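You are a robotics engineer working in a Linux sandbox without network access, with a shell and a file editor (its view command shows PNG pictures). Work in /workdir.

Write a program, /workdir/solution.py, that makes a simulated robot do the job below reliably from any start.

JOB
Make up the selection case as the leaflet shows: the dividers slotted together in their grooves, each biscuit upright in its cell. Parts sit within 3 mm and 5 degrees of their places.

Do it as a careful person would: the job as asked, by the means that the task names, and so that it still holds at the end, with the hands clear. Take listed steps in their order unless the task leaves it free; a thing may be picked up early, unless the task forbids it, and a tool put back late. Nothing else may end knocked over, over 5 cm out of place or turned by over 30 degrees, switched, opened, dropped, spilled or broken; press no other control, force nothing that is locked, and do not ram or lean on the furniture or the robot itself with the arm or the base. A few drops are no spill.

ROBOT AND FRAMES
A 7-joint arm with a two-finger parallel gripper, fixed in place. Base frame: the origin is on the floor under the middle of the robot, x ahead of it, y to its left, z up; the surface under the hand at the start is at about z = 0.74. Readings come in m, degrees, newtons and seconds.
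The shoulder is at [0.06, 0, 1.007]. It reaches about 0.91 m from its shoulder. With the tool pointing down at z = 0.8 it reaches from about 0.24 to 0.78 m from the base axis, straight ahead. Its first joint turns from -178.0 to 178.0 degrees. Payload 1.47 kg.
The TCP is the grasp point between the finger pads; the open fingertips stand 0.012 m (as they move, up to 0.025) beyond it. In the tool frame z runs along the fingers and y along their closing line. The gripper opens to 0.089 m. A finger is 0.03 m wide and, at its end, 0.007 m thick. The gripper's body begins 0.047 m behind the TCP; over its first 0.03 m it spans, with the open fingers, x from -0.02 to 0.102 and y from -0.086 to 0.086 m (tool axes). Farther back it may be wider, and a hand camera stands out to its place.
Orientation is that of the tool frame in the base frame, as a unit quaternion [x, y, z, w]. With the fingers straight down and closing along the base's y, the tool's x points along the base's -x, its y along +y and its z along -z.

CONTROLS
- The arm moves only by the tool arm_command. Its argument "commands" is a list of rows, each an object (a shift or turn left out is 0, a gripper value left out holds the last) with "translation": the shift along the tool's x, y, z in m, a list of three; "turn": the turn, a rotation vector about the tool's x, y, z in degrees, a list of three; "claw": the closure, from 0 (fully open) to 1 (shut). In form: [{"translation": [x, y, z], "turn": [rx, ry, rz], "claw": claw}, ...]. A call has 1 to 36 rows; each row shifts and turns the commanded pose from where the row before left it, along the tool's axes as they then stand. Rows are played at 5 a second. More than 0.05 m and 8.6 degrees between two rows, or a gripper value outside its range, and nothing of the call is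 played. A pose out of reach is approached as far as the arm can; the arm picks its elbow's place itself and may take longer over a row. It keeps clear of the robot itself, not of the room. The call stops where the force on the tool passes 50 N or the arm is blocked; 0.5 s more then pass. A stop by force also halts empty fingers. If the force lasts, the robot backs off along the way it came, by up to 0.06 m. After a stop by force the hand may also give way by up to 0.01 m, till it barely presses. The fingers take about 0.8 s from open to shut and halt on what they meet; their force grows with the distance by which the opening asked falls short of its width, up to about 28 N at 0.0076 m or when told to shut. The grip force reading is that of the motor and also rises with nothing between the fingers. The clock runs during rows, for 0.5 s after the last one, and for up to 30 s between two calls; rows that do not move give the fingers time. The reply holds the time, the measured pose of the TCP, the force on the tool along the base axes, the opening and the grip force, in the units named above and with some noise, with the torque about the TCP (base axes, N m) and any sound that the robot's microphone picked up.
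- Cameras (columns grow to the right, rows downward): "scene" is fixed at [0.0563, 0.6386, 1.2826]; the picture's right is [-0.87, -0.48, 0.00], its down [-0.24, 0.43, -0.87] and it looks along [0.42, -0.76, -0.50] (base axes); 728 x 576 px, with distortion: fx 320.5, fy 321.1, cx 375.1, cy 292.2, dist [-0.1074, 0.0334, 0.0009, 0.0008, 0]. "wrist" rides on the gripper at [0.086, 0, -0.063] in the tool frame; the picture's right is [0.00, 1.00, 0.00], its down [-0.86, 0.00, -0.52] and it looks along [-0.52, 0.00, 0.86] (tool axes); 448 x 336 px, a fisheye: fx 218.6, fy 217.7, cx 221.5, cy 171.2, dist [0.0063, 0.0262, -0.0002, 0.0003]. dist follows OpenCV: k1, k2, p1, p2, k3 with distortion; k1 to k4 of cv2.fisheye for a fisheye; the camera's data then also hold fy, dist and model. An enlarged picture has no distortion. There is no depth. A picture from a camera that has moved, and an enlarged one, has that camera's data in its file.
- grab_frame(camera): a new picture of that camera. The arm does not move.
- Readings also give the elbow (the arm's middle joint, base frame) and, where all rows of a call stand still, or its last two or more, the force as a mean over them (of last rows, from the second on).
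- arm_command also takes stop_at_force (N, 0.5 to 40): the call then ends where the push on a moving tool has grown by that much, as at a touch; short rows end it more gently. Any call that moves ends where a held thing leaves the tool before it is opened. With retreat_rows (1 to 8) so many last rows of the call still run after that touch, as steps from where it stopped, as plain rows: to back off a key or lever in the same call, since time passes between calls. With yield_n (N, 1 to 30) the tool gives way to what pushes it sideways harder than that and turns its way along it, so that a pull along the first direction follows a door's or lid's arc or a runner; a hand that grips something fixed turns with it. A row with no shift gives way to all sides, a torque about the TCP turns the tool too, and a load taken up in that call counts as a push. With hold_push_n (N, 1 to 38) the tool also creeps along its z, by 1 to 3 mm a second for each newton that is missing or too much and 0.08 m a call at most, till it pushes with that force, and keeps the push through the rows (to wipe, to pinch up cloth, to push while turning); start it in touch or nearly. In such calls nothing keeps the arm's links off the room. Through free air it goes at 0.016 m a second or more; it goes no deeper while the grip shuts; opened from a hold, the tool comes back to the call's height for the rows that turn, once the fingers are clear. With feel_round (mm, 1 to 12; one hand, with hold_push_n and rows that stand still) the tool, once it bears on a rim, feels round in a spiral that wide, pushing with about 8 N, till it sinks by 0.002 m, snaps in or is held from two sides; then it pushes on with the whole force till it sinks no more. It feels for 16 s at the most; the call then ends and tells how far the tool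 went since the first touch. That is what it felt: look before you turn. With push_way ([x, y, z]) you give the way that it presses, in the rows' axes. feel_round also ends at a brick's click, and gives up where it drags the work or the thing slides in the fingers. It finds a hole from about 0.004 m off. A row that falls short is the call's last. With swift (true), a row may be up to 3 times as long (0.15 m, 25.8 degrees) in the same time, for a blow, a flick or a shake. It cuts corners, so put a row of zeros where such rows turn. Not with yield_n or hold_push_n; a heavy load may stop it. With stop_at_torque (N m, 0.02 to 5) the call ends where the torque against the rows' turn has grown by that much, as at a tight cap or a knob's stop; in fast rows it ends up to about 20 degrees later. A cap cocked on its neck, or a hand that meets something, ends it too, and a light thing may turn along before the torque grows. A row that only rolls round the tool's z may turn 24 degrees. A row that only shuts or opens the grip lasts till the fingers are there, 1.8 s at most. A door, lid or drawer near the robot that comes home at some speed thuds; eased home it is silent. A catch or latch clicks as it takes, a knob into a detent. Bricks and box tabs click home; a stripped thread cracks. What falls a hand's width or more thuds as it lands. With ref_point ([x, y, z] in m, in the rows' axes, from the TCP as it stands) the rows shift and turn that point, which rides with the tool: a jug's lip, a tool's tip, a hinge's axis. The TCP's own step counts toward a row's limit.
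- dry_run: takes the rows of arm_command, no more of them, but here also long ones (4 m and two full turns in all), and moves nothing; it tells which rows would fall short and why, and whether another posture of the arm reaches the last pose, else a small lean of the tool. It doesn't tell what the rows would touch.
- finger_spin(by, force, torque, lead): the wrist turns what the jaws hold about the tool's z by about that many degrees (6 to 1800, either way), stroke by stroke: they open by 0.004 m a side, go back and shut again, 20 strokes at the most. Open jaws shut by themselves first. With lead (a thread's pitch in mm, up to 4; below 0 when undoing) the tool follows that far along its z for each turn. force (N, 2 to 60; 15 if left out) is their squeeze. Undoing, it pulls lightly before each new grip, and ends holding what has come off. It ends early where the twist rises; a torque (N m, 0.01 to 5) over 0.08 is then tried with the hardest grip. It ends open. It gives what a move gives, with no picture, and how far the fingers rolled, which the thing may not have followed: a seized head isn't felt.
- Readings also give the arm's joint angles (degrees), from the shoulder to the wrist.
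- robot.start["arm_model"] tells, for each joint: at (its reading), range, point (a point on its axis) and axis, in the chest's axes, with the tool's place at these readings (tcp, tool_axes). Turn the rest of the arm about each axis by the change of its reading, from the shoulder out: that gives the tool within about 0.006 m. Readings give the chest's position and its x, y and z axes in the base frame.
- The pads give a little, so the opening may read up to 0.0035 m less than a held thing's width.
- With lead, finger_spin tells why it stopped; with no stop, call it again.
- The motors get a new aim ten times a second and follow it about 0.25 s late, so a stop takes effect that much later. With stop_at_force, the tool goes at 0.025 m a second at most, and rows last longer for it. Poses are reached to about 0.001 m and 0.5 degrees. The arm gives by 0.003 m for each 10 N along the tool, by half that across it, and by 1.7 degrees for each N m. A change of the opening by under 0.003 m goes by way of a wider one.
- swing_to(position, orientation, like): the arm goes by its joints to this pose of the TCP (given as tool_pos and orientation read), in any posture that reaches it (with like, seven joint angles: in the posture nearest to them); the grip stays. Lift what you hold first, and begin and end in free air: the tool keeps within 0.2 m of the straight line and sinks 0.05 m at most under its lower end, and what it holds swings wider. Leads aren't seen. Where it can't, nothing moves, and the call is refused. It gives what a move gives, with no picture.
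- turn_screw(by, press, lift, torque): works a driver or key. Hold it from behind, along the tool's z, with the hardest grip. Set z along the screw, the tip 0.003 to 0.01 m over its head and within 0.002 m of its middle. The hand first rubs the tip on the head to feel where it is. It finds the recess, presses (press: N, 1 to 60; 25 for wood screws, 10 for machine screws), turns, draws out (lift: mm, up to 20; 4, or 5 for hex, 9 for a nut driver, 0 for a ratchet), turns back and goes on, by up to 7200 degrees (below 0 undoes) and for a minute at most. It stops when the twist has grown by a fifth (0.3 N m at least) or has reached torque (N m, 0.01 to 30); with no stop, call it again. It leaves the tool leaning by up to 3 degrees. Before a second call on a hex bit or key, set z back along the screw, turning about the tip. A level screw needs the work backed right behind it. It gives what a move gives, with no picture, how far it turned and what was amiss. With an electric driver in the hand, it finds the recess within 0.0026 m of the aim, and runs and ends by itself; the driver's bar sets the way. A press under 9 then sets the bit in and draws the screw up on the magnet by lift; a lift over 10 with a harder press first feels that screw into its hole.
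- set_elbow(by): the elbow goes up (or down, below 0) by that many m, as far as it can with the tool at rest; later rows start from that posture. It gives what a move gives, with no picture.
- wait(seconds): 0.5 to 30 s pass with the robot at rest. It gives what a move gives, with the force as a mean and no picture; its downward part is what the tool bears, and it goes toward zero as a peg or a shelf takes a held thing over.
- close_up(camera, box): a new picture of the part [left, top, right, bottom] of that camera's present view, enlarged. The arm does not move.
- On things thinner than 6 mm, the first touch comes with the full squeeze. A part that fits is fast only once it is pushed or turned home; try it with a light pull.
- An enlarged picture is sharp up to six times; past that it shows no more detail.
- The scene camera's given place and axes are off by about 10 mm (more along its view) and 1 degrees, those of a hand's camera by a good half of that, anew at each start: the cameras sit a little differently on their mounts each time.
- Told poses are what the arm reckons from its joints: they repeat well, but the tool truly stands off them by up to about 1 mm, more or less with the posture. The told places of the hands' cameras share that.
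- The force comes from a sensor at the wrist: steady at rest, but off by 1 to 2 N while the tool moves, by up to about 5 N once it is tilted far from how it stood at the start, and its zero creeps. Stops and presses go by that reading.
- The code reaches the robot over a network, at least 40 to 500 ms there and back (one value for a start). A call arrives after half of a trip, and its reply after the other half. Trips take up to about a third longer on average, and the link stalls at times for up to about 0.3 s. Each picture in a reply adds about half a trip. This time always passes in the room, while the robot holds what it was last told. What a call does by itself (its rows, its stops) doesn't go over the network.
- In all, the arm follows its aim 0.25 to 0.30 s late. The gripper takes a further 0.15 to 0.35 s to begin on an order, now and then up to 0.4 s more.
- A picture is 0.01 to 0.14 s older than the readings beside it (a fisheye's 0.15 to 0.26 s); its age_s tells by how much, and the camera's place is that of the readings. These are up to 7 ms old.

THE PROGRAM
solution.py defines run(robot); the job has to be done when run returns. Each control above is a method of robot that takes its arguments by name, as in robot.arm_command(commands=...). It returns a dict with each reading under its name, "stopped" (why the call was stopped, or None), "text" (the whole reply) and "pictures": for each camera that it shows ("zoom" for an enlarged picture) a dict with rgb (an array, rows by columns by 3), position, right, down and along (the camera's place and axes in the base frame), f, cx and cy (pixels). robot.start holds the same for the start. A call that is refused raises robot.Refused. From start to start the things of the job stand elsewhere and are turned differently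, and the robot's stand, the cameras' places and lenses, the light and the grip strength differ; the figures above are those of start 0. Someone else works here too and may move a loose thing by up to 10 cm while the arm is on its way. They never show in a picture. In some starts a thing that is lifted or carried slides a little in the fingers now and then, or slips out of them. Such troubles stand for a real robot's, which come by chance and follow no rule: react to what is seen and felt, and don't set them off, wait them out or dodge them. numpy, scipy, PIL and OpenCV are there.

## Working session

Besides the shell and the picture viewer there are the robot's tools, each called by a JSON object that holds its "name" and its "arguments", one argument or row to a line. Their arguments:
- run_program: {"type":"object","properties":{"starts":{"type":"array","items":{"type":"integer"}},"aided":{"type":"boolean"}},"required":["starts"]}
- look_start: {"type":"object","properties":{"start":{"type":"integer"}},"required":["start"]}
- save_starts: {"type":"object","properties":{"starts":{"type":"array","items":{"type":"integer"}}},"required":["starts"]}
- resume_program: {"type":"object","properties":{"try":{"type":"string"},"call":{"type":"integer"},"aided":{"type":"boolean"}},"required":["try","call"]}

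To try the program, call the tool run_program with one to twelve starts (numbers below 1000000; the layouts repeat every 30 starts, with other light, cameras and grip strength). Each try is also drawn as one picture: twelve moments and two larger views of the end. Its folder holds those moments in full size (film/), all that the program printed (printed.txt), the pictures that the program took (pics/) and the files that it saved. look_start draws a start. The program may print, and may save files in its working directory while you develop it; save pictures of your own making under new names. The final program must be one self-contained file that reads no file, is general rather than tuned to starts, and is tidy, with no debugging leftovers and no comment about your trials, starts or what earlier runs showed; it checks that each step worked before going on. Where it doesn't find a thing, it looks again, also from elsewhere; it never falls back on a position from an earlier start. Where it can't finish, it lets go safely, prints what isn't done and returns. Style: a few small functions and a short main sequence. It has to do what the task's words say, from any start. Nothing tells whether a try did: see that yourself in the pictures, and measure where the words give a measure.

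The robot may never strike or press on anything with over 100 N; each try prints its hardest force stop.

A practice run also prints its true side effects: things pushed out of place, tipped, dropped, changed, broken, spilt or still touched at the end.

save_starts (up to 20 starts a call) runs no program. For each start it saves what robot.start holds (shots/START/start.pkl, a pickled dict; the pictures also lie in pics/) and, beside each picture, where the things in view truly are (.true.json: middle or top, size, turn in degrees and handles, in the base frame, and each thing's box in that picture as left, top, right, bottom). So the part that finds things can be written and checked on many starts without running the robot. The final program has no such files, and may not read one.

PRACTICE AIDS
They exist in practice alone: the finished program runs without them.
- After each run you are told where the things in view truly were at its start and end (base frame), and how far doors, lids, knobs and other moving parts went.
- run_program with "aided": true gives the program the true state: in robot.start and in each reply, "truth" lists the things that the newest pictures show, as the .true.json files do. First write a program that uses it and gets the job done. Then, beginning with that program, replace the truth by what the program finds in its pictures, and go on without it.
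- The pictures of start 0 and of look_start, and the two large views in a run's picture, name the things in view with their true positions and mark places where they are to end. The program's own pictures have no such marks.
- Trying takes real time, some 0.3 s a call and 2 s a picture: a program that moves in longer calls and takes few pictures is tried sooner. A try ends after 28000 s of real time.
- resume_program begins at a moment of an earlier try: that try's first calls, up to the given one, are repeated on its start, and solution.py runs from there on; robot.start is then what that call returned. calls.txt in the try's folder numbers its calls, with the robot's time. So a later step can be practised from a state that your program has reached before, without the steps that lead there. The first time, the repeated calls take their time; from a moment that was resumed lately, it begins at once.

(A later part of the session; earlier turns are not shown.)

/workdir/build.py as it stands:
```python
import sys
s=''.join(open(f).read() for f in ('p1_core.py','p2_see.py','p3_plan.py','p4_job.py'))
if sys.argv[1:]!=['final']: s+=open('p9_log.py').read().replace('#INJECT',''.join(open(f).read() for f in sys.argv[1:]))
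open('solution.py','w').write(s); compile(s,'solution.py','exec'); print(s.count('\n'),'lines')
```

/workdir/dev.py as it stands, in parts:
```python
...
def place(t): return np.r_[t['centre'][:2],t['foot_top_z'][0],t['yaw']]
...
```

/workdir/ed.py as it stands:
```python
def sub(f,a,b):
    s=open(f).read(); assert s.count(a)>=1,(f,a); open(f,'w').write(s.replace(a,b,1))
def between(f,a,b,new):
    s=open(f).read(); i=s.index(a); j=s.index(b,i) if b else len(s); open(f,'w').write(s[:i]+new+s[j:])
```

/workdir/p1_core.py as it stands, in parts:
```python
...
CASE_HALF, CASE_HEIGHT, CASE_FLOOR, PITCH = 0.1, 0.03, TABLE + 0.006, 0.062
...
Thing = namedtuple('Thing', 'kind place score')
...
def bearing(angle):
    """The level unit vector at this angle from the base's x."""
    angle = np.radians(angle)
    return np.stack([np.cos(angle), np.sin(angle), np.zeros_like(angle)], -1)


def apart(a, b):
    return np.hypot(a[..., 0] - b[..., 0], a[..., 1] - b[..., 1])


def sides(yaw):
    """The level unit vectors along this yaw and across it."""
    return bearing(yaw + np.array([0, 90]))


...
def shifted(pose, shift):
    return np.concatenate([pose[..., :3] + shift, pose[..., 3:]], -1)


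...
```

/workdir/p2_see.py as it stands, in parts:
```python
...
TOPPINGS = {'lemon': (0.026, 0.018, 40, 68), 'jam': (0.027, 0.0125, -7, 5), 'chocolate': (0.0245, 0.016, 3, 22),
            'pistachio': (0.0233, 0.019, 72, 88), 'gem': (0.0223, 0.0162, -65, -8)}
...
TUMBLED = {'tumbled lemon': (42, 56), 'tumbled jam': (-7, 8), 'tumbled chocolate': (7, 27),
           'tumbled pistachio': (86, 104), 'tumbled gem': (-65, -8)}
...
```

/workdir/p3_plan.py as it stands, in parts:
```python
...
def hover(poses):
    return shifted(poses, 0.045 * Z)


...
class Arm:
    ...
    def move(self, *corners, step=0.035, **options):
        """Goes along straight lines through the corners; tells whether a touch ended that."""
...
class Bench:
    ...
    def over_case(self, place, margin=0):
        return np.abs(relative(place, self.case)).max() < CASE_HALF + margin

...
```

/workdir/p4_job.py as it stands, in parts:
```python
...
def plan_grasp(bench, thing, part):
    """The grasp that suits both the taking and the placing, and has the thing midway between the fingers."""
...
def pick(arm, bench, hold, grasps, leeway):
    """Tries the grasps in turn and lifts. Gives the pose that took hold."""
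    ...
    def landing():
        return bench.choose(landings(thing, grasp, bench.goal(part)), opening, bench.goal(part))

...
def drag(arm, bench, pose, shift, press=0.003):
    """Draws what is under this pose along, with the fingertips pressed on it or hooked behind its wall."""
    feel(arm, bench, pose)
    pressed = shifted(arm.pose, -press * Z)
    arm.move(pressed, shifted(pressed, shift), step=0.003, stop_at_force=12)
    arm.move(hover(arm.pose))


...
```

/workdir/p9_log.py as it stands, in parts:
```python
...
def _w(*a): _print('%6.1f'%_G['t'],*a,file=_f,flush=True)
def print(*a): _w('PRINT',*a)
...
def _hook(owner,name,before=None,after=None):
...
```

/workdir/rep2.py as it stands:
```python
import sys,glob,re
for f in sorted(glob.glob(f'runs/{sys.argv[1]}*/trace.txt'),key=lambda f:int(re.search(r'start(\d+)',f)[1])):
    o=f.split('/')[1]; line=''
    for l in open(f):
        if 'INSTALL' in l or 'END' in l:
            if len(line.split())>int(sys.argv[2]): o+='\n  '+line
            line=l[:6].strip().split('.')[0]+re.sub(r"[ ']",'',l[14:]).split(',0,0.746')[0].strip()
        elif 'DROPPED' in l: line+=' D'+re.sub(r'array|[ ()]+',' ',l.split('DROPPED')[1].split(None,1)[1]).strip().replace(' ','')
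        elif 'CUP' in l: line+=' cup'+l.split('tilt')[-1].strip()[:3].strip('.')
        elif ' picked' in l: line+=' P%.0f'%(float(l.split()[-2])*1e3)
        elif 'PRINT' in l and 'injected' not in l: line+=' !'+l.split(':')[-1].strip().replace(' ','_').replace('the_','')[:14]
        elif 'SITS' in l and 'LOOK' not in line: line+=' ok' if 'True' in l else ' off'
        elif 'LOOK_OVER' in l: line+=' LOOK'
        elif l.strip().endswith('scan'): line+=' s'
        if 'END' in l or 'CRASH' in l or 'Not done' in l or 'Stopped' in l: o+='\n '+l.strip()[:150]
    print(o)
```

{"name": "run_program", "arguments": {
  "starts": [535,537,540,560,561,562,563,564],
  "aided": true
}}

```text
start 535: the program ran to its end; ended at 1162 s after 687 calls; force stops 0; side effects: none; picture: runs/062_start535/film.png
truly, at the start (base frame, m): selection case middle [0.558, 0.155, 0.755], turned 79.0 degrees; cream divider middle [0.412, 0.389, 0.76], turned -83.0 degrees; cream divider middle [0.452, 0.394, 0.76], turned -83.0 degrees; black divider middle [0.492, 0.399, 0.76], turned -83.0 degrees; black divider middle [0.531, 0.404, 0.76], turned -83.0 degrees; iced gem middle [0.822, -0.093, 0.754], turned 61.0 degrees; chocolate cup middle [0.619, -0.033, 0.757], turned 82.0 degrees; pistachio macaron middle [0.381, -0.109, 0.754], turned 65.0 degrees; jam drop middle [0.688, -0.033, 0.757], turned -17.0 degrees; lemon round middle [0.522, -0.183, 0.757], turned -168.0 degrees; jam drop middle [0.424, -0.011, 0.754], turned 157.0 degrees; pistachio macaron middle [0.656, -0.169, 0.757], turned 66.0 degrees; chocolate cup middle [0.52, -0.102, 0.757], turned -11.0 degrees; iced gem middle [0.665, -0.101, 0.757], turned 88.0 degrees; divider rack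 middle [0.472, 0.397, 0.748], turned -83.0 degrees; fuse cap middle [0.528, 0.561, 0.751], turned 90.0 degrees
truly, at the end (base frame, m): selection case middle [0.559, 0.154, 0.755], turned 80.0 degrees; cream divider middle [0.528, 0.16, 0.758], turned -100.0 degrees; cream divider middle [0.59, 0.149, 0.758], turned -100.0 degrees; black divider middle [0.565, 0.185, 0.758], turned -10.0 degrees; black divider middle [0.554, 0.124, 0.758], turned -10.0 degrees; iced gem middle [0.611, 0.081, 0.759], turned 85.0 degrees; chocolate cup middle [0.499, 0.165, 0.759], turned 66.0 degrees; pistachio macaron middle [0.631, 0.205, 0.759], turned -21.0 degrees; jam drop middle [0.549, 0.093, 0.759], turned -34.0 degrees; lemon round middle [0.558, 0.155, 0.759], turned -180.0 degrees; jam drop middle [0.57, 0.215, 0.759], turned -172.0 degrees; pistachio macaron middle [0.488, 0.104, 0.759], turned 46.0 degrees; chocolate cup middle [0.621, 0.144, 0.759], turned -111.0 degrees; iced gem middle [0.509, 0.225, 0.759], turned 70.0 degrees; baking tray middle [0.592, -0.102, 0.744], turned -90.0 degrees

start 537: the program ran to its end; ended at 1326 s after 720 calls; force stops 0; side effects: none; picture: runs/062_start537/film.png
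truly, at the start (base frame, m): selection case middle [0.618, 0.185, 0.755], turned -87.0 degrees; cream divider middle [0.485, 0.444, 0.76], turned -96.0 degrees; cream divider middle [0.524, 0.44, 0.76], turned -96.0 degrees; black divider middle [0.564, 0.436, 0.76], turned -96.0 degrees; black divider middle [0.604, 0.432, 0.76], turned -96.0 degrees; iced gem middle [0.609, -0.05, 0.757], turned -28.0 degrees; chocolate cup middle [0.516, -0.024, 0.757], turned -64.0 degrees; pistachio macaron middle [0.352, -0.127, 0.754], turned -171.0 degrees; jam drop middle [0.341, 0.129, 0.754], turned 37.0 degrees; lemon round middle [0.766, -0.069, 0.754], turned 74.0 degrees; jam drop middle [0.463, 0.214, 0.754], turned -65.0 degrees; pistachio macaron middle [0.433, 0.048, 0.754], turned -12.0 degrees; chocolate cup middle [0.66, -0.125, 0.757], turned -134.0 degrees; iced gem middle [0.677, -0.039, 0.757], turned 165.0 degrees; divider rack middle [0.544, 0.438, 0.748], turned -96.0 degrees; fuse cap middle [0.528, 0.611, 0.751], turned 90.0 degrees
truly, at the end (base frame, m): selection case middle [0.618, 0.185, 0.755], turned -87.0 degrees; cream divider middle [0.587, 0.183, 0.758], turned -87.0 degrees; cream divider middle [0.65, 0.187, 0.758], turned -87.0 degrees; black divider middle [0.62, 0.154, 0.758], turned -177.0 degrees; black divider middle [0.617, 0.216, 0.758], turned -177.0 degrees; iced gem middle [0.554, 0.244, 0.759], turned -59.0 degrees; chocolate cup middle [0.681, 0.188, 0.759], turned -47.0 degrees; pistachio macaron middle [0.678, 0.251, 0.759], turned -165.0 degrees; jam drop middle [0.621, 0.122, 0.759], turned 114.0 degrees; lemon round middle [0.619, 0.185, 0.759], turned 127.0 degrees; jam drop middle [0.616, 0.246, 0.759], turned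 -54.0 degrees; pistachio macaron middle [0.561, 0.12, 0.759], turned -8.0 degrees; chocolate cup middle [0.556, 0.182, 0.759], turned -128.0 degrees; iced gem middle [0.683, 0.127, 0.759], turned -121.0 degrees; baking tray middle [0.594, -0.052, 0.744], turned -90.0 degrees

start 540: the program ran to its end; ended at 1305 s after 835 calls; force stops 0; side effects: none; picture: runs/062_start540/film.png
truly, at the start (base frame, m): selection case middle [0.597, 0.047, 0.755], turned -98.0 degrees; cream divider middle [0.568, 0.287, 0.76], turned -66.0 degrees; cream divider middle [0.605, 0.303, 0.76], turned -66.0 degrees; black divider middle [0.641, 0.319, 0.76], turned -66.0 degrees; black divider middle [0.678, 0.335, 0.76], turned -66.0 degrees; iced gem middle [0.652, -0.277, 0.757], turned 69.0 degrees; chocolate cup middle [0.36, 0.091, 0.754], turned -144.0 degrees; pistachio macaron middle [0.786, -0.192, 0.754], turned 39.0 degrees; jam drop middle [0.329, -0.243, 0.754], turned 66.0 degrees; lemon round middle [0.82, -0.29, 0.754], turned -80.0 degrees; jam drop middle [0.529, -0.131, 0.757], turned -56.0 degrees; pistachio macaron middle [0.687, -0.13, 0.757], turned -33.0 degrees; chocolate cup middle [0.402, -0.166, 0.754], turned 4.0 degrees; iced gem middle [0.412, -0.012, 0.754], turned 157.0 degrees; baking tray middle [0.593, -0.202, 0.744], turned -90.0 degrees
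truly, at the end (base frame, m): selection case middle [0.598, 0.047, 0.755], turned -98.0 degrees; cream divider middle [0.567, 0.051, 0.758], turned -98.0 degrees; cream divider middle [0.629, 0.042, 0.758], turned -98.0 degrees; black divider middle [0.602, 0.077, 0.758], turned -8.0 degrees; black divider middle [0.594, 0.016, 0.758], turned -8.0 degrees; iced gem middle [0.651, -0.024, 0.759], turned 52.0 degrees; chocolate cup middle [0.66, 0.038, 0.759], turned -163.0 degrees; pistachio macaron middle [0.668, 0.1, 0.759], turned 49.0 degrees; jam drop middle [0.606, 0.108, 0.759], turned 47.0 degrees; lemon round middle [0.598, 0.046, 0.759], turned -85.0 degrees; jam drop middle [0.59, -0.015, 0.759], turned -35.0 degrees; pistachio macaron middle [0.528, -0.007, 0.759], turned -89.0 degrees; chocolate cup middle [0.537, 0.055, 0.759], turned 71.0 degrees; iced gem middle [0.546, 0.116, 0.759], turned 150.0 degrees; baking tray middle [0.598, -0.198, 0.744], turned -92.0 degrees

start 560: the program ran to its end; ended at 1185 s after 688 calls; force stops 0; side effects: none; picture: runs/062_start560/film.png
truly, at the start (base frame, m): selection case middle [0.662, 0.183, 0.755], turned -88.0 degrees; cream divider middle [0.528, 0.5, 0.76], turned -128.0 degrees; cream divider middle [0.56, 0.476, 0.76], turned -128.0 degrees; black divider middle [0.592, 0.452, 0.76], turned -128.0 degrees; black divider middle [0.624, 0.427, 0.76], turned -128.0 degrees; iced gem middle [0.377, 0.025, 0.754], turned 137.0 degrees; chocolate cup middle [0.461, 0.043, 0.754], turned -131.0 degrees; pistachio macaron middle [0.733, 0.001, 0.757], turned -144.0 degrees; jam drop middle [0.384, -0.096, 0.754], turned 1.0 degrees; lemon round middle [0.703, -0.189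, 0.754], turned 54.0 degrees; jam drop middle [0.869, -0.067, 0.754], turned -75.0 degrees; pistachio macaron middle [0.608, -0.126, 0.757], turned 130.0 degrees; chocolate cup middle [0.567, 0.008, 0.757], turned -70.0 degrees; iced gem middle [0.66, 0.033, 0.757], turned -75.0 degrees
truly, at the end (base frame, m): selection case middle [0.664, 0.183, 0.755], turned -88.0 degrees; cream divider middle [0.632, 0.182, 0.758], turned -88.0 degrees; cream divider middle [0.695, 0.184, 0.758], turned -88.0 degrees; black divider middle [0.665, 0.153, 0.758], turned -178.0 degrees; black divider middle [0.662, 0.214, 0.758], turned -178.0 degrees; iced gem middle [0.729, 0.122, 0.759], turned 146.0 degrees; chocolate cup middle [0.602, 0.181, 0.759], turned -125.0 degrees; pistachio macaron middle [0.605, 0.118, 0.759], turned -144.0 degrees; jam drop middle [0.662, 0.245, 0.759], turned 12.0 degrees; lemon round middle [0.665, 0.183, 0.759], turned 75.0 degrees; jam drop middle [0.667, 0.12, 0.759], turned -67.0 degrees; pistachio macaron middle [0.724, 0.248, 0.759], turned 144.0 degrees; chocolate cup middle [0.726, 0.186, 0.759], turned -5.0 degrees; iced gem middle [0.6, 0.243, 0.759], turned 167.0 degrees; baking tray middle [0.642, -0.053, 0.744], turned -89.0 degrees

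start 561: the program ran to its end; ended at 1563 s after 912 calls; force stops 0; side effects: none; picture: runs/062_start561/film.png
truly, at the start (base frame, m): selection case middle [0.615, 0.259, 0.755], turned -97.0 degrees; cream divider middle [0.44, 0.54, 0.76], turned -123.0 degrees; cream divider middle [0.474, 0.519, 0.76], turned -123.0 degrees; black divider middle [0.508, 0.497, 0.76], turned -123.0 degrees; black divider middle [0.541, 0.475, 0.76], turned -123.0 degrees; iced gem middle [0.65, -0.045, 0.757], turned -174.0 degrees; chocolate cup middle [0.443, -0.08, 0.754], turned 141.0 degrees; pistachio macaron middle [0.593, -0.134, 0.754], turned 112.0 degrees; jam drop middle [0.577, -0.06, 0.757], turned 138.0 degrees; lemon round middle [0.588, 0.047, 0.757], turned 139.0 degrees; jam drop middle [0.393, 0.218, 0.754], turned -145.0 degrees; pistachio macaron middle [0.317, 0.153, 0.754], turned 92.0 degrees; chocolate cup middle [0.775, -0.136, 0.754], turned 91.0 degrees; iced gem middle [0.449, 0.312, 0.754], turned -124.0 degrees; baking tray middle [0.593, -0.002, 0.744], turned -90.0 degrees
truly, at the end (base frame, m): selection case middle [0.612, 0.26, 0.755], turned -98.0 degrees; cream divider middle [0.581, 0.264, 0.758], turned -98.0 degrees; cream divider middle [0.643, 0.256, 0.758], turned -98.0 degrees; black divider middle [0.616, 0.29, 0.758], turned 172.0 degrees; black divider middle [0.608, 0.229, 0.758], turned 172.0 degrees; iced gem middle [0.666, 0.19, 0.759], turned 179.0 degrees; chocolate cup middle [0.675, 0.251, 0.759], turned -178.0 degrees; pistachio macaron middle [0.543, 0.207, 0.759], turned 103.0 degrees; jam drop middle [0.62, 0.321, 0.759], turned 132.0 degrees; lemon round middle [0.613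, 0.26, 0.759], turned 141.0 degrees; jam drop middle [0.604, 0.199, 0.759], turned -157.0 degrees; pistachio macaron middle [0.682, 0.312, 0.759], turned 62.0 degrees; chocolate cup middle [0.55, 0.268, 0.759], turned 123.0 degrees; iced gem middle [0.56, 0.33, 0.759], turned -176.0 degrees; baking tray middle [0.601, -0.003, 0.744], turned -89.0 degrees

start 562: the program ran to its end; ended at 1755 s after 893 calls; force stops 0; side effects: none; picture: runs/062_start562/film.png
truly, at the start (base frame, m): selection case middle [0.635, 0.26, 0.755], turned -88.0 degrees; cream divider middle [0.506, 0.489, 0.76], turned -84.0 degrees; cream divider middle [0.546, 0.493, 0.76], turned -84.0 degrees; black divider middle [0.586, 0.497, 0.76], turned -84.0 degrees; black divider middle [0.626, 0.501, 0.76], turned -84.0 degrees; iced gem middle [0.688, 0.038, 0.757], turned 43.0 degrees; chocolate cup middle [0.379, 0.135, 0.754], turned 81.0 degrees; pistachio macaron middle [0.366, 0.027, 0.754], turned -42.0 degrees; jam drop middle [0.318, -0.058, 0.754], turned -156.0 degrees; lemon round middle [0.855, -0.044, 0.754], turned -12.0 degrees; jam drop middle [0.417, 0.301, 0.754], turned -3.0 degrees; pistachio macaron middle [0.585, 0.07, 0.757], turned 107.0 degrees; chocolate cup middle [0.568, -0.004, 0.757], turned -114.0 degrees; iced gem middle [0.437, 0.241, 0.754], turned 99.0 degrees; baking tray middle [0.593, -0.002, 0.744], turned -90.0 degrees
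truly, at the end (base frame, m): selection case middle [0.634, 0.265, 0.755], turned -90.0 degrees; cream divider middle [0.603, 0.265, 0.758], turned -90.0 degrees; cream divider middle [0.666, 0.265, 0.758], turned -90.0 degrees; black divider middle [0.634, 0.233, 0.758], turned 0.0 degrees; black divider middle [0.634, 0.296, 0.758], turned -180.0 degrees; iced gem middle [0.572, 0.326, 0.759], turned 44.0 degrees; chocolate cup middle [0.573, 0.265, 0.759], turned 77.0 degrees; pistachio macaron middle [0.696, 0.327, 0.759], turned 55.0 degrees; jam drop middle [0.635, 0.202, 0.759], turned -156.0 degrees; lemon round middle [0.633, 0.264, 0.759], turned -10.0 degrees; jam drop middle [0.634, 0.326, 0.759], turned -177.0 degrees; pistachio macaron middle [0.572, 0.202, 0.759], turned 108.0 degrees; chocolate cup middle [0.696, 0.266, 0.759], turned -2.0 degrees; iced gem middle [0.696, 0.203, 0.759], turned 63.0 degrees; baking tray middle [0.594, 0.001, 0.744], turned -88.0 degrees

start 563: the program ran to its end; ended at 969 s after 588 calls; force stops 0; side effects: none; picture: runs/062_start563/film.png
truly, at the start (base frame, m): selection case middle [0.611, 0.159, 0.755], turned -94.0 degrees; cream divider middle [0.478, 0.407, 0.76], turned -107.0 degrees; cream divider middle [0.516, 0.395, 0.76], turned -107.0 degrees; black divider middle [0.555, 0.383, 0.76], turned -107.0 degrees; black divider middle [0.593, 0.372, 0.76], turned -107.0 degrees; iced gem middle [0.594, -0.101, 0.757], turned 66.0 degrees; chocolate cup middle [0.435, 0.196, 0.754], turned -37.0 degrees; pistachio macaron middle [0.405, -0.073, 0.754], turned 57.0 degrees; jam drop middle [0.646, -0.169, 0.757], turned -44.0 degrees; lemon round middle [0.308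, -0.033, 0.754], turned -157.0 degrees; jam drop middle [0.839, -0.062, 0.754], turned 121.0 degrees; pistachio macaron middle [0.401, 0.097, 0.754], turned 32.0 degrees; chocolate cup middle [0.757, -0.205, 0.754], turned -140.0 degrees; iced gem middle [0.429, -0.149, 0.754], turned 64.0 degrees; divider rack middle [0.536, 0.389, 0.748], turned -107.0 degrees; baking tray middle [0.593, -0.102, 0.744], turned -90.0 degrees
truly, at the end (base frame, m): selection case middle [0.61, 0.159, 0.755], turned -94.0 degrees; cream divider middle [0.579, 0.161, 0.758], turned -94.0 degrees; cream divider middle [0.642, 0.157, 0.758], turned -94.0 degrees; black divider middle [0.612, 0.19, 0.758], turned 176.0 degrees; black divider middle [0.608, 0.128, 0.758], turned 176.0 degrees; iced gem middle [0.553, 0.225, 0.759], turned 59.0 degrees; chocolate cup middle [0.548, 0.162, 0.759], turned -38.0 degrees; pistachio macaron middle [0.676, 0.215, 0.759], turned 51.0 degrees; jam drop middle [0.606, 0.097, 0.759], turned -51.0 degrees; lemon round middle [0.61, 0.158, 0.759], turned -165.0 degrees; jam drop middle [0.615, 0.22, 0.759], turned 176.0 degrees; pistachio macaron middle [0.545, 0.101, 0.759], turned 27.0 degrees; chocolate cup middle [0.672, 0.154, 0.759], turned -126.0 degrees; iced gem middle [0.668, 0.093, 0.759], turned 54.0 degrees; baking tray middle [0.593, -0.102, 0.744], turned -90.0 degrees

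start 564: the program ran to its end; ended at 1495 s after 875 calls; force stops 0; side effects: none; picture: runs/062_start564/film.png
truly, at the start (base frame, m): selection case middle [0.606, 0.156, 0.755], turned -91.0 degrees; cream divider middle [0.556, 0.406, 0.76], turned -90.0 degrees; cream divider middle [0.596, 0.406, 0.76], turned -90.0 degrees; black divider middle [0.636, 0.406, 0.76], turned -90.0 degrees; black divider middle [0.676, 0.407, 0.76], turned -90.0 degrees; iced gem middle [0.553, -0.017, 0.757], turned -157.0 degrees; chocolate cup middle [0.63, -0.163, 0.757], turned -17.0 degrees; pistachio macaron middle [0.357, -0.107, 0.754], turned -45.0 degrees; jam drop middle [0.826, -0.2, 0.754], turned -32.0 degrees; lemon round middle [0.633, -0.25, 0.754], turned 67.0 degrees; jam drop middle [0.518, -0.118, 0.757], turned -167.0 degrees; pistachio macaron middle [0.327, 0.0, 0.754], turned 21.0 degrees; chocolate cup middle [0.396, 0.136, 0.754], turned 104.0 degrees; iced gem middle [0.753, -0.136, 0.754], turned 84.0 degrees; baking tray middle [0.593, -0.102, 0.744], turned -90.0 degrees
truly, at the end (base frame, m): selection case middle [0.607, 0.166, 0.755], turned -92.0 degrees; cream divider middle [0.575, 0.167, 0.758], turned -92.0 degrees; cream divider middle [0.638, 0.165, 0.758], turned -92.0 degrees; black divider middle [0.605, 0.135, 0.758], turned -2.0 degrees; black divider middle [0.608, 0.197, 0.758], turned 178.0 degrees; iced gem middle [0.548, 0.23, 0.759], turned -163.0 degrees; chocolate cup middle [0.545, 0.168, 0.759], turned -17.0 degrees; pistachio macaron middle [0.544, 0.106, 0.759], turned -47.0 degrees; jam drop middle [0.606, 0.104, 0.759], turned -93.0 degrees; lemon round middle [0.606,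 0.166, 0.759], turned 30.0 degrees; jam drop middle [0.609, 0.226, 0.759], turned -172.0 degrees; pistachio macaron middle [0.67, 0.226, 0.759], turned 21.0 degrees; chocolate cup middle [0.669, 0.163, 0.759], turned 82.0 degrees; iced gem middle [0.666, 0.101, 0.759], turned 63.0 degrees; baking tray middle [0.589, -0.092, 0.744], turned -88.0 degrees
```

```bash
cd /workdir && python3 rep2.py 062 13 | cut -c1-240; grep -c DROPPED runs/062*/trace.txt | awk -F: '{s+=$2} END{print s}'; grep -c DROPPED runs/061*/trace.txt | awk -F: '{s+=$2} END{print s}'
```

```text
062_start535
 1161.7 END [0.8 0.6 0.8 0.7 1.4 0.8 0.2 1.1 1.2 0.9 0.7 0.9 2.1] tilt 0.0 cpu 82
062_start537
  1048(gem,-1,-1 P40 D[15.,-77.],38,38 s cup38 !felt1 P39 cup105 P39 cup180 P39 cup82 P39 P40 ok LOOK
 1325.5 END [0.4 1.1 0.6 0.4 1.  1.1 1.5 0.3 1.1 1.7 1.6 1.2 0.7] tilt 0.0 cpu 71
062_start540
  414(chocolate,0,1 P40 D[-68.,53.],82,19 s cup82 !felt1 !held_thing_lef s cup82 !felt1 P40 cup180 P40 cup82 P39 P39 ok
  835(pistachio,1,-1 P40 D[-111.,-117.],23,13 s P40 off !fingers_did_no s off !fingers_did_no s off !fingers_did_no s off !fingers_did_no s off P36 ok
 1304.9 END [0.4 0.7 0.8 0.4 1.  0.9 0.7 0.7 0.7 1.2 0.2 1.3 1. ] tilt 0.0 cpu 98
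062_start560
  831(gem,1,1 P40 D[-16.,65.],25,40 s cup25 !felt1 P39 cup82 P39 cup180 P40 cup105 P38 P40 ok
 1184.5 END [1.  0.1 0.9 1.  1.  1.3 0.2 0.2 1.3 1.2 0.9 0.2 1.5] tilt 1.0 cpu 74
062_start561
  766(chocolate,0,-1 s P39 D[-52.,-53.],130,21 s cup130 !felt1 P38 cup179 P38 cup105 P38 P38 off !fingers_did_no s off P37 ok
  1110(pistachio,1,-1 P40 D[-16.,-52.],7,40 s cup7 !felt1 P38 cup82 P38 cup180 P39 cup82 P38 P40 ok
 1563.0 END [0.4 0.4 0.8 0.4 1.  0.7 0.7 0.9 1.6 1.1 0.8 0.8 1.2] tilt 1.0 cpu 116
062_start562
  157(black,-0.5,0,90,0.746) P4 !held_thing_lef s P24 ok P4 off P24 ok P4 ok P4 ok
  573(jam,1,0 s cup180 P39 D[56.,126.],180,7 s cup180 P39 cup105 P39 !held_thing_lef s P40 ok
  915(chocolate,0,-1 s P40 D[-73.,-65.],82,19 s cup82 !felt1 P38 cup180 P39 cup105 P38 P40 ok
  1268(pistachio,1,-1 P39 D[-61.,63.],0,13 s cup155 P38 cup82 P38 P38 !held_thing_lef s P39 off P38 ok
 1754.1 END [0.  1.  0.  1.  1.4 1.4 1.  1.  1.  1.  0.  1.  0. ] tilt 1.0 cpu 101
062_start563
 968.5 END [0.2 1.1 0.2 0.2 1.  0.4 1.1 1.3 0.7 1.3 1.5 0.6 0.5] tilt 2.0 cpu 63
062_start564
  499(jam,-1,0 P40 D[-121.,-38.],82,14 s !felt0 !felt0 cup82 P39 cup82 P39 cup180 P40 cup104 P39 P40 !held_thing_lef s P39 ok
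  1179(gem,1,1 P40 D[75.,61.],82,19 s cup82 !felt1 P27 cup82 P39 cup180 P40 cup105 P39 P40 ok
 1494.8 END [1.  0.1 0.1 0.9 1.  1.2 2.  0.2 0.8 1.1 1.1 0.8 1.2] tilt 0.0 cpu 86
72
32
```

```bash
cd /workdir && awk '$1>=880 && $1<=1075' runs/062_start540/trace.txt | cut -c1-130 | grep -E "SITS|stood|picked|lower|tri|PRINT|approach case"
```

```text
 884.0    lower [-0.6  0.3 -0.4] [0.3, -1.0, 0.5]
 887.0   picked [  0.6986  -0.0768   0.781  110.1093  -0.1968   0.2817] 0.0397 13.5
 896.7    lower [ 0.3 -0.3 -1. ] [0.4, -0.6, 0.1]
 897.9    stood [-0.1  0.8  2.1]
 904.5   measure 147 approach case [ 0.5986  0.0466  0.74   82.25  ] s0.35 err [ 1.6 -0.4  0. ] dyaw 0.2 tilt 0
 904.5   tri 147 pistachio [0.6666 0.094  0.7501 0.    ] s0.32 err [0.6 1.  4.1] dyaw -0.0 tilt 0
 904.5   SITS False pistachio [-5.9  0.9  4.1] s0.32
 912.3    lower [ 0.1 -0.3  3.2] [-0.4, -0.2, 1.2]
 915.9    lower [1.  0.  5.3] [-0.5, -0.8, 1.3]
 919.5    lower [ 1.9 -0.1  7.2] [0.1, -1.0, 1.6]
 923.3    lower [ 1.6 -0.1  8.2] [-0.2, -0.8, 1.9]
 927.0    lower [ 1.3 -0.1  9.3] [0.0, -1.1, 1.8]
 932.5 PRINT pistachio biscuit for place (1, -1): the fingers did not get hold of it
 952.1   measure 153 approach case [ 0.5983  0.0464  0.74   82.15  ] s0.36 err [ 1.3 -0.6  0. ] dyaw 0.1 tilt 0
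 952.1   tri 153 pistachio [0.6688 0.0927 0.7487 0.    ] s0.39 err [ 0.8 -0.3  2.7] dyaw -0.0 tilt 0
 952.1   SITS False pistachio [-6.5 -1.5  2.7] s0.39
 958.8    lower [0.2 0.  3.3] [-0.1, -0.5, 0.9]
 962.9    lower [1.3 0.3 5.1] [-0.7, -0.3, 2.0]
 966.3    lower [2.  0.2 7.4] [-0.7, -0.5, 1.7]
 970.0    lower [ 2.1 -0.1  8.3] [-0.5, -0.8, 1.7]
 973.6    lower [2.1 0.  9.3] [-0.7, -0.7, 1.7]
 979.2 PRINT pistachio biscuit for place (1, -1): the fingers did not get hold of it
1000.5   measure 159 approach case [ 0.5982  0.0464  0.74   82.15  ] s0.35 err [ 1.2 -0.6  0. ] dyaw 0.1 tilt 0
1000.5   tri 159 pistachio [0.669  0.093  0.7492 0.    ] s0.39 err [1.  0.  3.2] dyaw -0.0 tilt 0
1000.5   SITS False pistachio [-6.2 -1.8  3.2] s0.39
1007.1    lower [0.9 0.1 3.3] [0.0, -0.2, 1.4]
1010.8    lower [1.3 0.2 5.3] [0.1, -0.7, 0.7]
1014.3    lower [ 1.9 -0.   7.4] [-0.2, -0.4, 1.8]
1017.9    lower [1.9 0.4 8.6] [-0.1, -0.9, 1.6]
1021.9    lower [1.7 0.4 9.3] [0.1, -0.8, 1.4]
1027.3 PRINT pistachio biscuit for place (1, -1): the fingers did not get hold of it
1048.3   measure 165 approach case [ 0.5983  0.0459  0.74   82.15  ] s0.35 err [ 1.3 -1.1  0. ] dyaw 0.1 tilt 0
1048.3   tri 165 pistachio [0.669  0.0925 0.7482 0.    ] s0.38 err [ 1.  -1.5  2.2] dyaw -0.0 tilt 0
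1048.3   SITS False pistachio [-6.2 -1.7  2.2] s0.38
1055.2    lower [ 0.7 -0.2  2.9] [-0.4, -0.7, 1.0]
1058.9    lower [0.7 0.1 4.8] [-0.5, -0.4, 0.7]
1062.5    lower [1.1 0.  6.7] [-0.3, 0.6, 1.9]
1066.0    lower [ 1.1 -0.1  8.2] [-0.5, -0.2, 2.0]
1070.0    lower [ 1.1 -0.1  8.9] [-0.6, -0.7, 2.0]
```

```bash
cd /workdir && ls inj*; cat > e7.py <<'EOF'
from ed import *
between('p4_job.py',"    nudges, leeway = ([0, 0.01","    if thing.kind in TUMBLED or thing.kind in TOPPINGS and grasp[4] > 22","""    in_case, (along, across) = part.kind in TOPPINGS and bench.over_case(thing.place), sides(grasp[3])
    nudge, leeway = (0.01 * along, 0.025) if thing.kind in TUMBLED else (0.0018 * across, 0.01)
    tries = (0, 1, -1) if in_case or thing.kind in TUMBLED else [0]
    grasp = pick(arm, bench, hold, [shifted(grasp, side * nudge) for side in tries], leeway)
    if in_case:
        arm.move(hover(grasp))
""")
EOF
python3 e7.py; cat > inj_off2.py <<'EOF'
_rng=np.random.default_rng(5); _G['offed']=set(); _stand_in=stand_in
def stand_in(arm,landing):
    p=_G['part']
    if p not in _G['offed']:
        _G['offed'].add(p); landing=shifted(landing,_rng.choice([-1,1])*_rng.uniform(0.0025,0.007)*bearing(landing[3]))
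    return _stand_in(arm,landing)
EOF
python3 build.py inj_off2.py
```

```text
inj_bis.py
inj_case.py
inj_div.py
inj_drag.py
inj_drop.py
inj_elbow.py
inj_far.py
inj_force.py
inj_off.py
inj_perch.py
inj_probe.py
inj_res.py
inj_tumble.py
inj_turn.py
1343 lines
```

{"name": "run_program", "arguments": {
  "starts": [540,570,571,572],
  "aided": true
}}

```text
start 540: the program ran to its end; ended at 964 s after 654 calls; force stops 0; side effects: none; picture: runs/063_start540/film.png
truly, at the start (base frame, m): selection case middle [0.597, 0.047, 0.755], turned -98.0 degrees; cream divider middle [0.568, 0.287, 0.76], turned -66.0 degrees; cream divider middle [0.605, 0.303, 0.76], turned -66.0 degrees; black divider middle [0.641, 0.319, 0.76], turned -66.0 degrees; black divider middle [0.678, 0.335, 0.76], turned -66.0 degrees; iced gem middle [0.652, -0.277, 0.757], turned 69.0 degrees; chocolate cup middle [0.36, 0.091, 0.754], turned -144.0 degrees; pistachio macaron middle [0.786, -0.192, 0.754], turned 39.0 degrees; jam drop middle [0.329, -0.243, 0.754], turned 66.0 degrees; lemon round middle [0.82, -0.29, 0.754], turned -80.0 degrees; jam drop middle [0.529, -0.131, 0.757], turned -56.0 degrees; pistachio macaron middle [0.687, -0.13, 0.757], turned -33.0 degrees; chocolate cup middle [0.402, -0.166, 0.754], turned 4.0 degrees; iced gem middle [0.412, -0.012, 0.754], turned 157.0 degrees; baking tray middle [0.593, -0.202, 0.744], turned -90.0 degrees
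truly, at the end (base frame, m): selection case middle [0.597, 0.047, 0.755], turned -98.0 degrees; cream divider middle [0.566, 0.051, 0.758], turned -98.0 degrees; cream divider middle [0.628, 0.042, 0.758], turned -98.0 degrees; black divider middle [0.601, 0.077, 0.758], turned -8.0 degrees; black divider middle [0.593, 0.016, 0.758], turned -8.0 degrees; iced gem middle [0.544, 0.116, 0.759], turned 63.0 degrees; chocolate cup middle [0.659, 0.039, 0.759], turned -153.0 degrees; pistachio macaron middle [0.667, 0.099, 0.759], turned 112.0 degrees; jam drop middle [0.588, -0.016, 0.759], turned 59.0 degrees; lemon round middle [0.597, 0.047, 0.759], turned -87.0 degrees; jam drop middle [0.605, 0.108, 0.759], turned -64.0 degrees; pistachio macaron middle [0.528, -0.007, 0.759], turned -42.0 degrees; chocolate cup middle [0.535, 0.055, 0.759], turned -3.0 degrees; iced gem middle [0.65, -0.024, 0.759], turned 149.0 degrees; baking tray middle [0.593, -0.202, 0.744], turned -90.0 degrees

start 570: the program ran to its end; ended at 748 s after 508 calls; force stops 0; side effects: none; picture: runs/063_start570/film.png
truly, at the start (base frame, m): selection case middle [0.597, 0.047, 0.755], turned -98.0 degrees; cream divider middle [0.568, 0.287, 0.76], turned -66.0 degrees; cream divider middle [0.605, 0.303, 0.76], turned -66.0 degrees; black divider middle [0.641, 0.319, 0.76], turned -66.0 degrees; black divider middle [0.678, 0.335, 0.76], turned -66.0 degrees; iced gem middle [0.652, -0.277, 0.757], turned 69.0 degrees; chocolate cup middle [0.36, 0.091, 0.754], turned -144.0 degrees; pistachio macaron middle [0.786, -0.192, 0.754], turned 39.0 degrees; jam drop middle [0.329, -0.243, 0.754], turned 66.0 degrees; lemon round middle [0.82, -0.29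, 0.754], turned -80.0 degrees; jam drop middle [0.529, -0.131, 0.757], turned -56.0 degrees; pistachio macaron middle [0.687, -0.13, 0.757], turned -33.0 degrees; chocolate cup middle [0.402, -0.166, 0.754], turned 4.0 degrees; iced gem middle [0.412, -0.012, 0.754], turned 157.0 degrees; baking tray middle [0.593, -0.202, 0.744], turned -90.0 degrees
truly, at the end (base frame, m): selection case middle [0.596, 0.047, 0.755], turned -98.0 degrees; cream divider middle [0.565, 0.051, 0.758], turned -98.0 degrees; cream divider middle [0.627, 0.043, 0.758], turned -98.0 degrees; black divider middle [0.6, 0.078, 0.758], turned -8.0 degrees; black divider middle [0.592, 0.016, 0.758], turned -8.0 degrees; iced gem middle [0.543, 0.116, 0.759], turned 62.0 degrees; chocolate cup middle [0.658, 0.039, 0.759], turned -154.0 degrees; pistachio macaron middle [0.665, 0.1, 0.759], turned -19.0 degrees; jam drop middle [0.588, -0.014, 0.759], turned 57.0 degrees; lemon round middle [0.596, 0.047, 0.759], turned -86.0 degrees; jam drop middle [0.605, 0.107, 0.759], turned -64.0 degrees; pistachio macaron middle [0.526, -0.006, 0.759], turned -41.0 degrees; chocolate cup middle [0.535, 0.055, 0.759], turned -3.0 degrees; iced gem middle [0.649, -0.023, 0.759], turned 148.0 degrees; baking tray middle [0.593, -0.202, 0.744], turned -90.0 degrees

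start 571: the program ran to its end; ended at 953 s after 655 calls; force stops 0; side effects: none; picture: runs/063_start571/film.png
truly, at the start (base frame, m): selection case middle [0.594, 0.262, 0.755], turned -94.0 degrees; cream divider middle [0.533, 0.494, 0.76], turned -97.0 degrees; cream divider middle [0.572, 0.489, 0.76], turned -97.0 degrees; black divider middle [0.612, 0.484, 0.76], turned -97.0 degrees; black divider middle [0.652, 0.48, 0.76], turned -97.0 degrees; iced gem middle [0.428, 0.309, 0.754], turned 7.0 degrees; chocolate cup middle [0.356, 0.217, 0.754], turned -145.0 degrees; pistachio macaron middle [0.508, 0.075, 0.757], turned 169.0 degrees; jam drop middle [0.587, -0.146, 0.754], turned -158.0 degrees; lemon round middle [0.729, -0.124, 0.754], turned 49.0 degrees; jam drop middle [0.374, 0.059, 0.754], turned -135.0 degrees; pistachio macaron middle [0.764, -0.036, 0.754], turned 180.0 degrees; chocolate cup middle [0.434, -0.073, 0.754], turned -74.0 degrees; iced gem middle [0.607, 0.052, 0.757], turned 152.0 degrees; baking tray middle [0.593, -0.002, 0.744], turned -90.0 degrees
truly, at the end (base frame, m): selection case middle [0.594, 0.262, 0.755], turned -94.0 degrees; cream divider middle [0.563, 0.265, 0.758], turned -94.0 degrees; cream divider middle [0.626, 0.261, 0.758], turned -94.0 degrees; black divider middle [0.592, 0.232, 0.758], turned 176.0 degrees; black divider middle [0.596, 0.293, 0.758], turned 176.0 degrees; iced gem middle [0.651, 0.196, 0.759], turned 5.0 degrees; chocolate cup middle [0.532, 0.266, 0.759], turned -150.0 degrees; pistachio macaron middle [0.528, 0.205, 0.759], turned 165.0 degrees; jam drop middle [0.599, 0.324, 0.759], turned -165.0 degrees; lemon round middle [0.595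, 0.263, 0.759], turned 46.0 degrees; jam drop middle [0.591, 0.201, 0.759], turned -139.0 degrees; pistachio macaron middle [0.66, 0.32, 0.759], turned -172.0 degrees; chocolate cup middle [0.656, 0.259, 0.759], turned -79.0 degrees; iced gem middle [0.537, 0.328, 0.759], turned 147.0 degrees; baking tray middle [0.593, -0.002, 0.744], turned -90.0 degrees

start 572: the program ran to its end; ended at 848 s after 558 calls; force stops 0; side effects: none; picture: runs/063_start572/film.png
truly, at the start (base frame, m): selection case middle [0.611, 0.048, 0.755], turned -77.0 degrees; cream divider middle [0.566, 0.282, 0.76], turned -85.0 degrees; cream divider middle [0.605, 0.286, 0.76], turned -85.0 degrees; black divider middle [0.645, 0.289, 0.76], turned -85.0 degrees; black divider middle [0.685, 0.293, 0.76], turned -85.0 degrees; iced gem middle [0.369, -0.186, 0.754], turned -41.0 degrees; chocolate cup middle [0.398, -0.309, 0.754], turned -53.0 degrees; pistachio macaron middle [0.536, -0.273, 0.757], turned 110.0 degrees; jam drop middle [0.416, -0.095, 0.754], turned 74.0 degrees; lemon round middle [0.63, -0.284, 0.757], turned -7.0 degrees; jam drop middle [0.856, -0.208, 0.754], turned 109.0 degrees; pistachio macaron middle [0.428, 0.125, 0.754], turned -31.0 degrees; chocolate cup middle [0.443, 0.034, 0.754], turned 13.0 degrees; iced gem middle [0.596, -0.198, 0.757], turned 102.0 degrees; baking tray middle [0.593, -0.202, 0.744], turned -90.0 degrees
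truly, at the end (base frame, m): selection case middle [0.611, 0.049, 0.755], turned -77.0 degrees; cream divider middle [0.582, 0.042, 0.758], turned -77.0 degrees; cream divider middle [0.642, 0.056, 0.758], turned -77.0 degrees; black divider middle [0.618, 0.019, 0.758], turned -167.0 degrees; black divider middle [0.605, 0.079, 0.758], turned 13.0 degrees; iced gem middle [0.686, 0.001, 0.759], turned -28.0 degrees; chocolate cup middle [0.672, 0.062, 0.759], turned -41.0 degrees; pistachio macaron middle [0.659, 0.121, 0.759], turned 122.0 degrees; jam drop middle [0.598, 0.108, 0.759], turned 89.0 degrees; lemon round middle [0.611, 0.048, 0.759], turned -15.0 degrees; jam drop middle [0.626, -0.012, 0.759], turned 122.0 degrees; pistachio macaron middle [0.565, -0.026, 0.759], turned -20.0 degrees; chocolate cup middle [0.551, 0.036, 0.759], turned 23.0 degrees; iced gem middle [0.538, 0.095, 0.759], turned 114.0 degrees; baking tray middle [0.593, -0.202, 0.744], turned -90.0 degrees; selection leaflet middle [0.848, 0.055, 0.873], turned -90.0 degrees
```

```bash
cd /workdir && python3 rep2.py 063 5 | cut -c1-200; for f in runs/063*/trace.txt; do awk '/SITS False/{if(s)print s; s=$4" "$5$6$7":"; on=1} on&&/lower/{gsub(/\[/," "); gsub(/\]/," "); s=s" "$5} /picked/{on=0} END{print s}' $f | awk 'NF>6' | cut -c1-120; done
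```

```text
063_start540
  168(lemon,0,0 P40 P40 off P38 ok
  257(jam,-1,0 !fingers_did_no s P40 off P39 ok
  658(gem,1,1 P40 off !fingers_did_no s off !held_thing_lef s off !fingers_did_no s off P39 ok
  865(gem,-1,-1 s P40 off P39 ok LOOK !964.2_PRINT_Th
 964.2 END [0.4 0.7 0.8 0.4 0.  1.6 0.7 0.9 0.9 1.6 0.8 1.1 1. ] tilt 0.0 cpu 42
063_start570
  165(lemon,0,0 P40 P40 off P38 ok
  674(gem,-1,-1 P40 off P39 ok LOOK !748.1_PRINT_Th
 748.1 END [0.4 0.4 0.4 0.4 0.  0.7 1.4 0.7 0.9 0.2 1.1 1.1 0.2] tilt 0.0 cpu 23
063_start571
  291(jam,1,0 P40 off !fingers_did_no s off P39 ok
  642(pistachio,1,-1 P40 off !fingers_did_no s off P39 ok
  878(gem,-1,-1 P40 off P38 ok LOOK !952.6_PRINT_Th
 952.6 END [0.8 1.6 0.2 0.9 1.4 1.6 0.7 0.4 1.3 0.6 0.5 0.6 0.6] tilt 0.0 cpu 34
063_start572
  238(jam,-1,0 P40 P40 off P38 ok
  336(jam,1,0 P39 off !fingers_did_no s off P38 ok
  768(gem,-1,-1 P40 off P39 ok LOOK !847.2_PRINT_Th
 847.2 END [1.2 0.8 1.  0.2 1.  1.2 1.7 1.  1.1 0.8 2.8 1.4 1.7] tilt 0.0 cpu 32
jam [-3.7-0.8-0.6]: 3.6 5.3 7.5 8.6 9.8 3.4 5.4 7.5 8.9 10. 3.4 5.5 7.8 8.9
pistachio [5.2-0.3: 3.9 4.8 7.8 9. 9.9 3.7 6.4 7.8 8.7 9.7 3.4 5.5 7.6 8.6 9.9
```

```bash
cd /workdir && cat > t_c.py <<'EOF'
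import glob,re,sys
for f in sorted(glob.glob(f'runs/{sys.argv[1]}*/trace.txt')):
    s=None
    for l in open(f):
        if 'SITS False' in l: s=[re.sub(r'\s+',' ',l.split('False')[1].strip())]
        elif s and ' lower' in l: s.append(re.findall(r'-?\d+\.\d*',l.split('lower')[1])[2])
        elif s and ('picked' in l or 'PRINT' in l):
            if len(s)>3: print(f[14:17],l[:6],' '.join(s),l.split()[-2] if 'picked' in l else 'FAIL')
            s=None
EOF
python3 t_c.py 063; awk '$1>=620 && $1<=700' runs/063_start572/trace.txt | grep -E "INSTALL|SITS|tri|approach case" | cut -c1-140; awk '$1>=830' runs/063_start572/trace.txt | grep -E "pista|case" | cut -c1-140
```

```text
540  729.1 gem [ 2.5 0.4 -0.4] s0.34 3.9 4.9 5.8 FAIL
540  817.2 gem [ 2.6 -1.7 -0.6] s0.35 4.5 5. 5.7 FAIL
571  405.8 jam [-3.7 -0.8 -0.6] s0.35 3.6 5.3 7.5 8.6 9.8 3.4 5.4 7.5 8.9 10. 3.4 5.5 7.8 8.9 FAIL
571  769.8 pistachio [ 5.2 -0.3 2.2] s0.33 3.9 4.8 7.8 9. 9.9 3.7 6.4 7.8 8.7 9.7 3.4 5.5 7.6 8.6 9.9 FAIL
572  402.6 jam [2.7 0.6 0.5] s0.44 4.8 4.5 5.6 FAIL
572  755.4 gem [ 3.5 -0.2 -0.5] s0.36 2.8 3.7 4.8 0.0356
 637.0   measure 85 approach case [  0.6115   0.0486   0.74   102.8   ] s0.39 err [ 0.5 -0.4  0. ] dyaw -0.2 tilt 0
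 637.0   tri 85 pistachio [ 0.5641 -0.025   0.7512  0.    ] s0.40 err [-0.9  1.   5.2] dyaw 0.0 tilt 0
 637.0   SITS True pistachio [0.7 0.5 5.2] s0.40
 637.0 INSTALL ('pistachio', 1, -1, 0, 0.746)
 643.6   tri 87 pistachio [ 0.5364 -0.2729  0.7442  0.    ] s0.32 err [0.4 0.1 0.2] dyaw 0.0 tilt 0
 670.8   measure 91 approach case [  0.6119   0.0485   0.74   102.7   ] s0.31 err [ 0.9 -0.5  0. ] dyaw -0.3 tilt 0
 670.8   tri 91 pistachio [0.6579 0.1177 0.7499 0.    ] s0.35 err [-1.1  0.7  3.9] dyaw 0.0 tilt 0
 670.8   SITS False pistachio [-4.6  1.9  3.9] s0.35
 830.3   measure 109 approach case [  0.6118   0.0487   0.74   102.9   ] s0.39 err [ 0.8 -0.3  0. ] dyaw -0.1 tilt 0
 840.6   measure 111 look_over case [  0.6116   0.0486   0.74   102.7   ] s0.38 err [ 0.6 -0.4  0. ] dyaw -0.3 tilt 0
 840.6   measure 111 look_over pistachio [  0.5648  -0.0262   0.746  102.7   ] s0.32 err [-0.2 -0.2  0. ] dyaw -0.0 tilt 0
 840.6   SITS True pistachio [-0.7  0.2  0. ] s0.32
 840.6   measure 111 look_over pistachio [  0.6588   0.1214   0.746  102.7   ] s0.33 err [-0.2  0.4  0. ] dyaw -0.0 tilt 0
 840.6   SITS True pistachio [-1.4  0.   0. ] s0.33
 847.2 PRINT The selection case is made up.
```

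```bash
cd /workdir && cat > e8.py <<'EOF'
from ed import *
between('p4_job.py',"    in_case, (along, across) =","    if thing.kind in TUMBLED or thing.kind in TOPPINGS and grasp[4] > 22","""    nudges, leeway = ([0, 0.01, -0.01], 0.025) if thing.kind in TUMBLED else ([0], 0.01)
    grasp = pick(arm, bench, hold, [shifted(grasp, nudge * bearing(grasp[3])) for nudge in nudges], leeway)
    if part.kind in TOPPINGS and bench.over_case(thing.place):
        arm.move(hover(grasp))
""")
EOF
python3 e8.py; mkdir -p old6; cp p[1-4]_*.py old6/; cat inj_force.py | head -20; cat > inj_slide.py <<'EOF'
_bring=bring
def bring(arm,bench,part,thing):
    goal=bench.goal(part)
    if thing.kind in TOPPINGS and apart(thing.place,goal)<0.015 and thing.place[2]<CASE_FLOOR+0.01:
        g=plan_grasp(bench,thing,part); shift=(goal-thing.place)[:3]*[1,1,0]
        drag(arm,bench,shifted(g,-shift),shift,press=0.0); _w('PRINT slid')
        return Thing(part.kind,goal,1.0)
    return _bring(arm,bench,part,thing)
_hook(Arm,'move',after=lambda r,a,*x,**k:k.get('stop_at_force')==12 and _w('   dragged',((a.pose-x[-1])[:3]*1e3).round(1),a.reading['ft_force']))
EOF
python3 build.py inj_off2.py inj_slide.py; grep -c "SITS False" runs/059*/trace.txt | tr '\n' ' '
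```

```text
_hook(Arm,'move',after=lambda r,a,*p,**k:k.get('stop_at_force')==12 and _w('   dragged',r,((a.pose-p[0])[:3]*1e3).round(1),a.reading['ft_force']))
1350 lines
runs/059_start528/trace.txt:2 runs/059_start529/trace.txt:0 runs/059_start530/trace.txt:1 runs/059_start531/trace.txt:0 runs/059_start532/trace.txt:2 runs/059_start533/trace.txt:1 runs/059_start534/trace.txt:0 runs/059_start6018/trace.txt:0 
```

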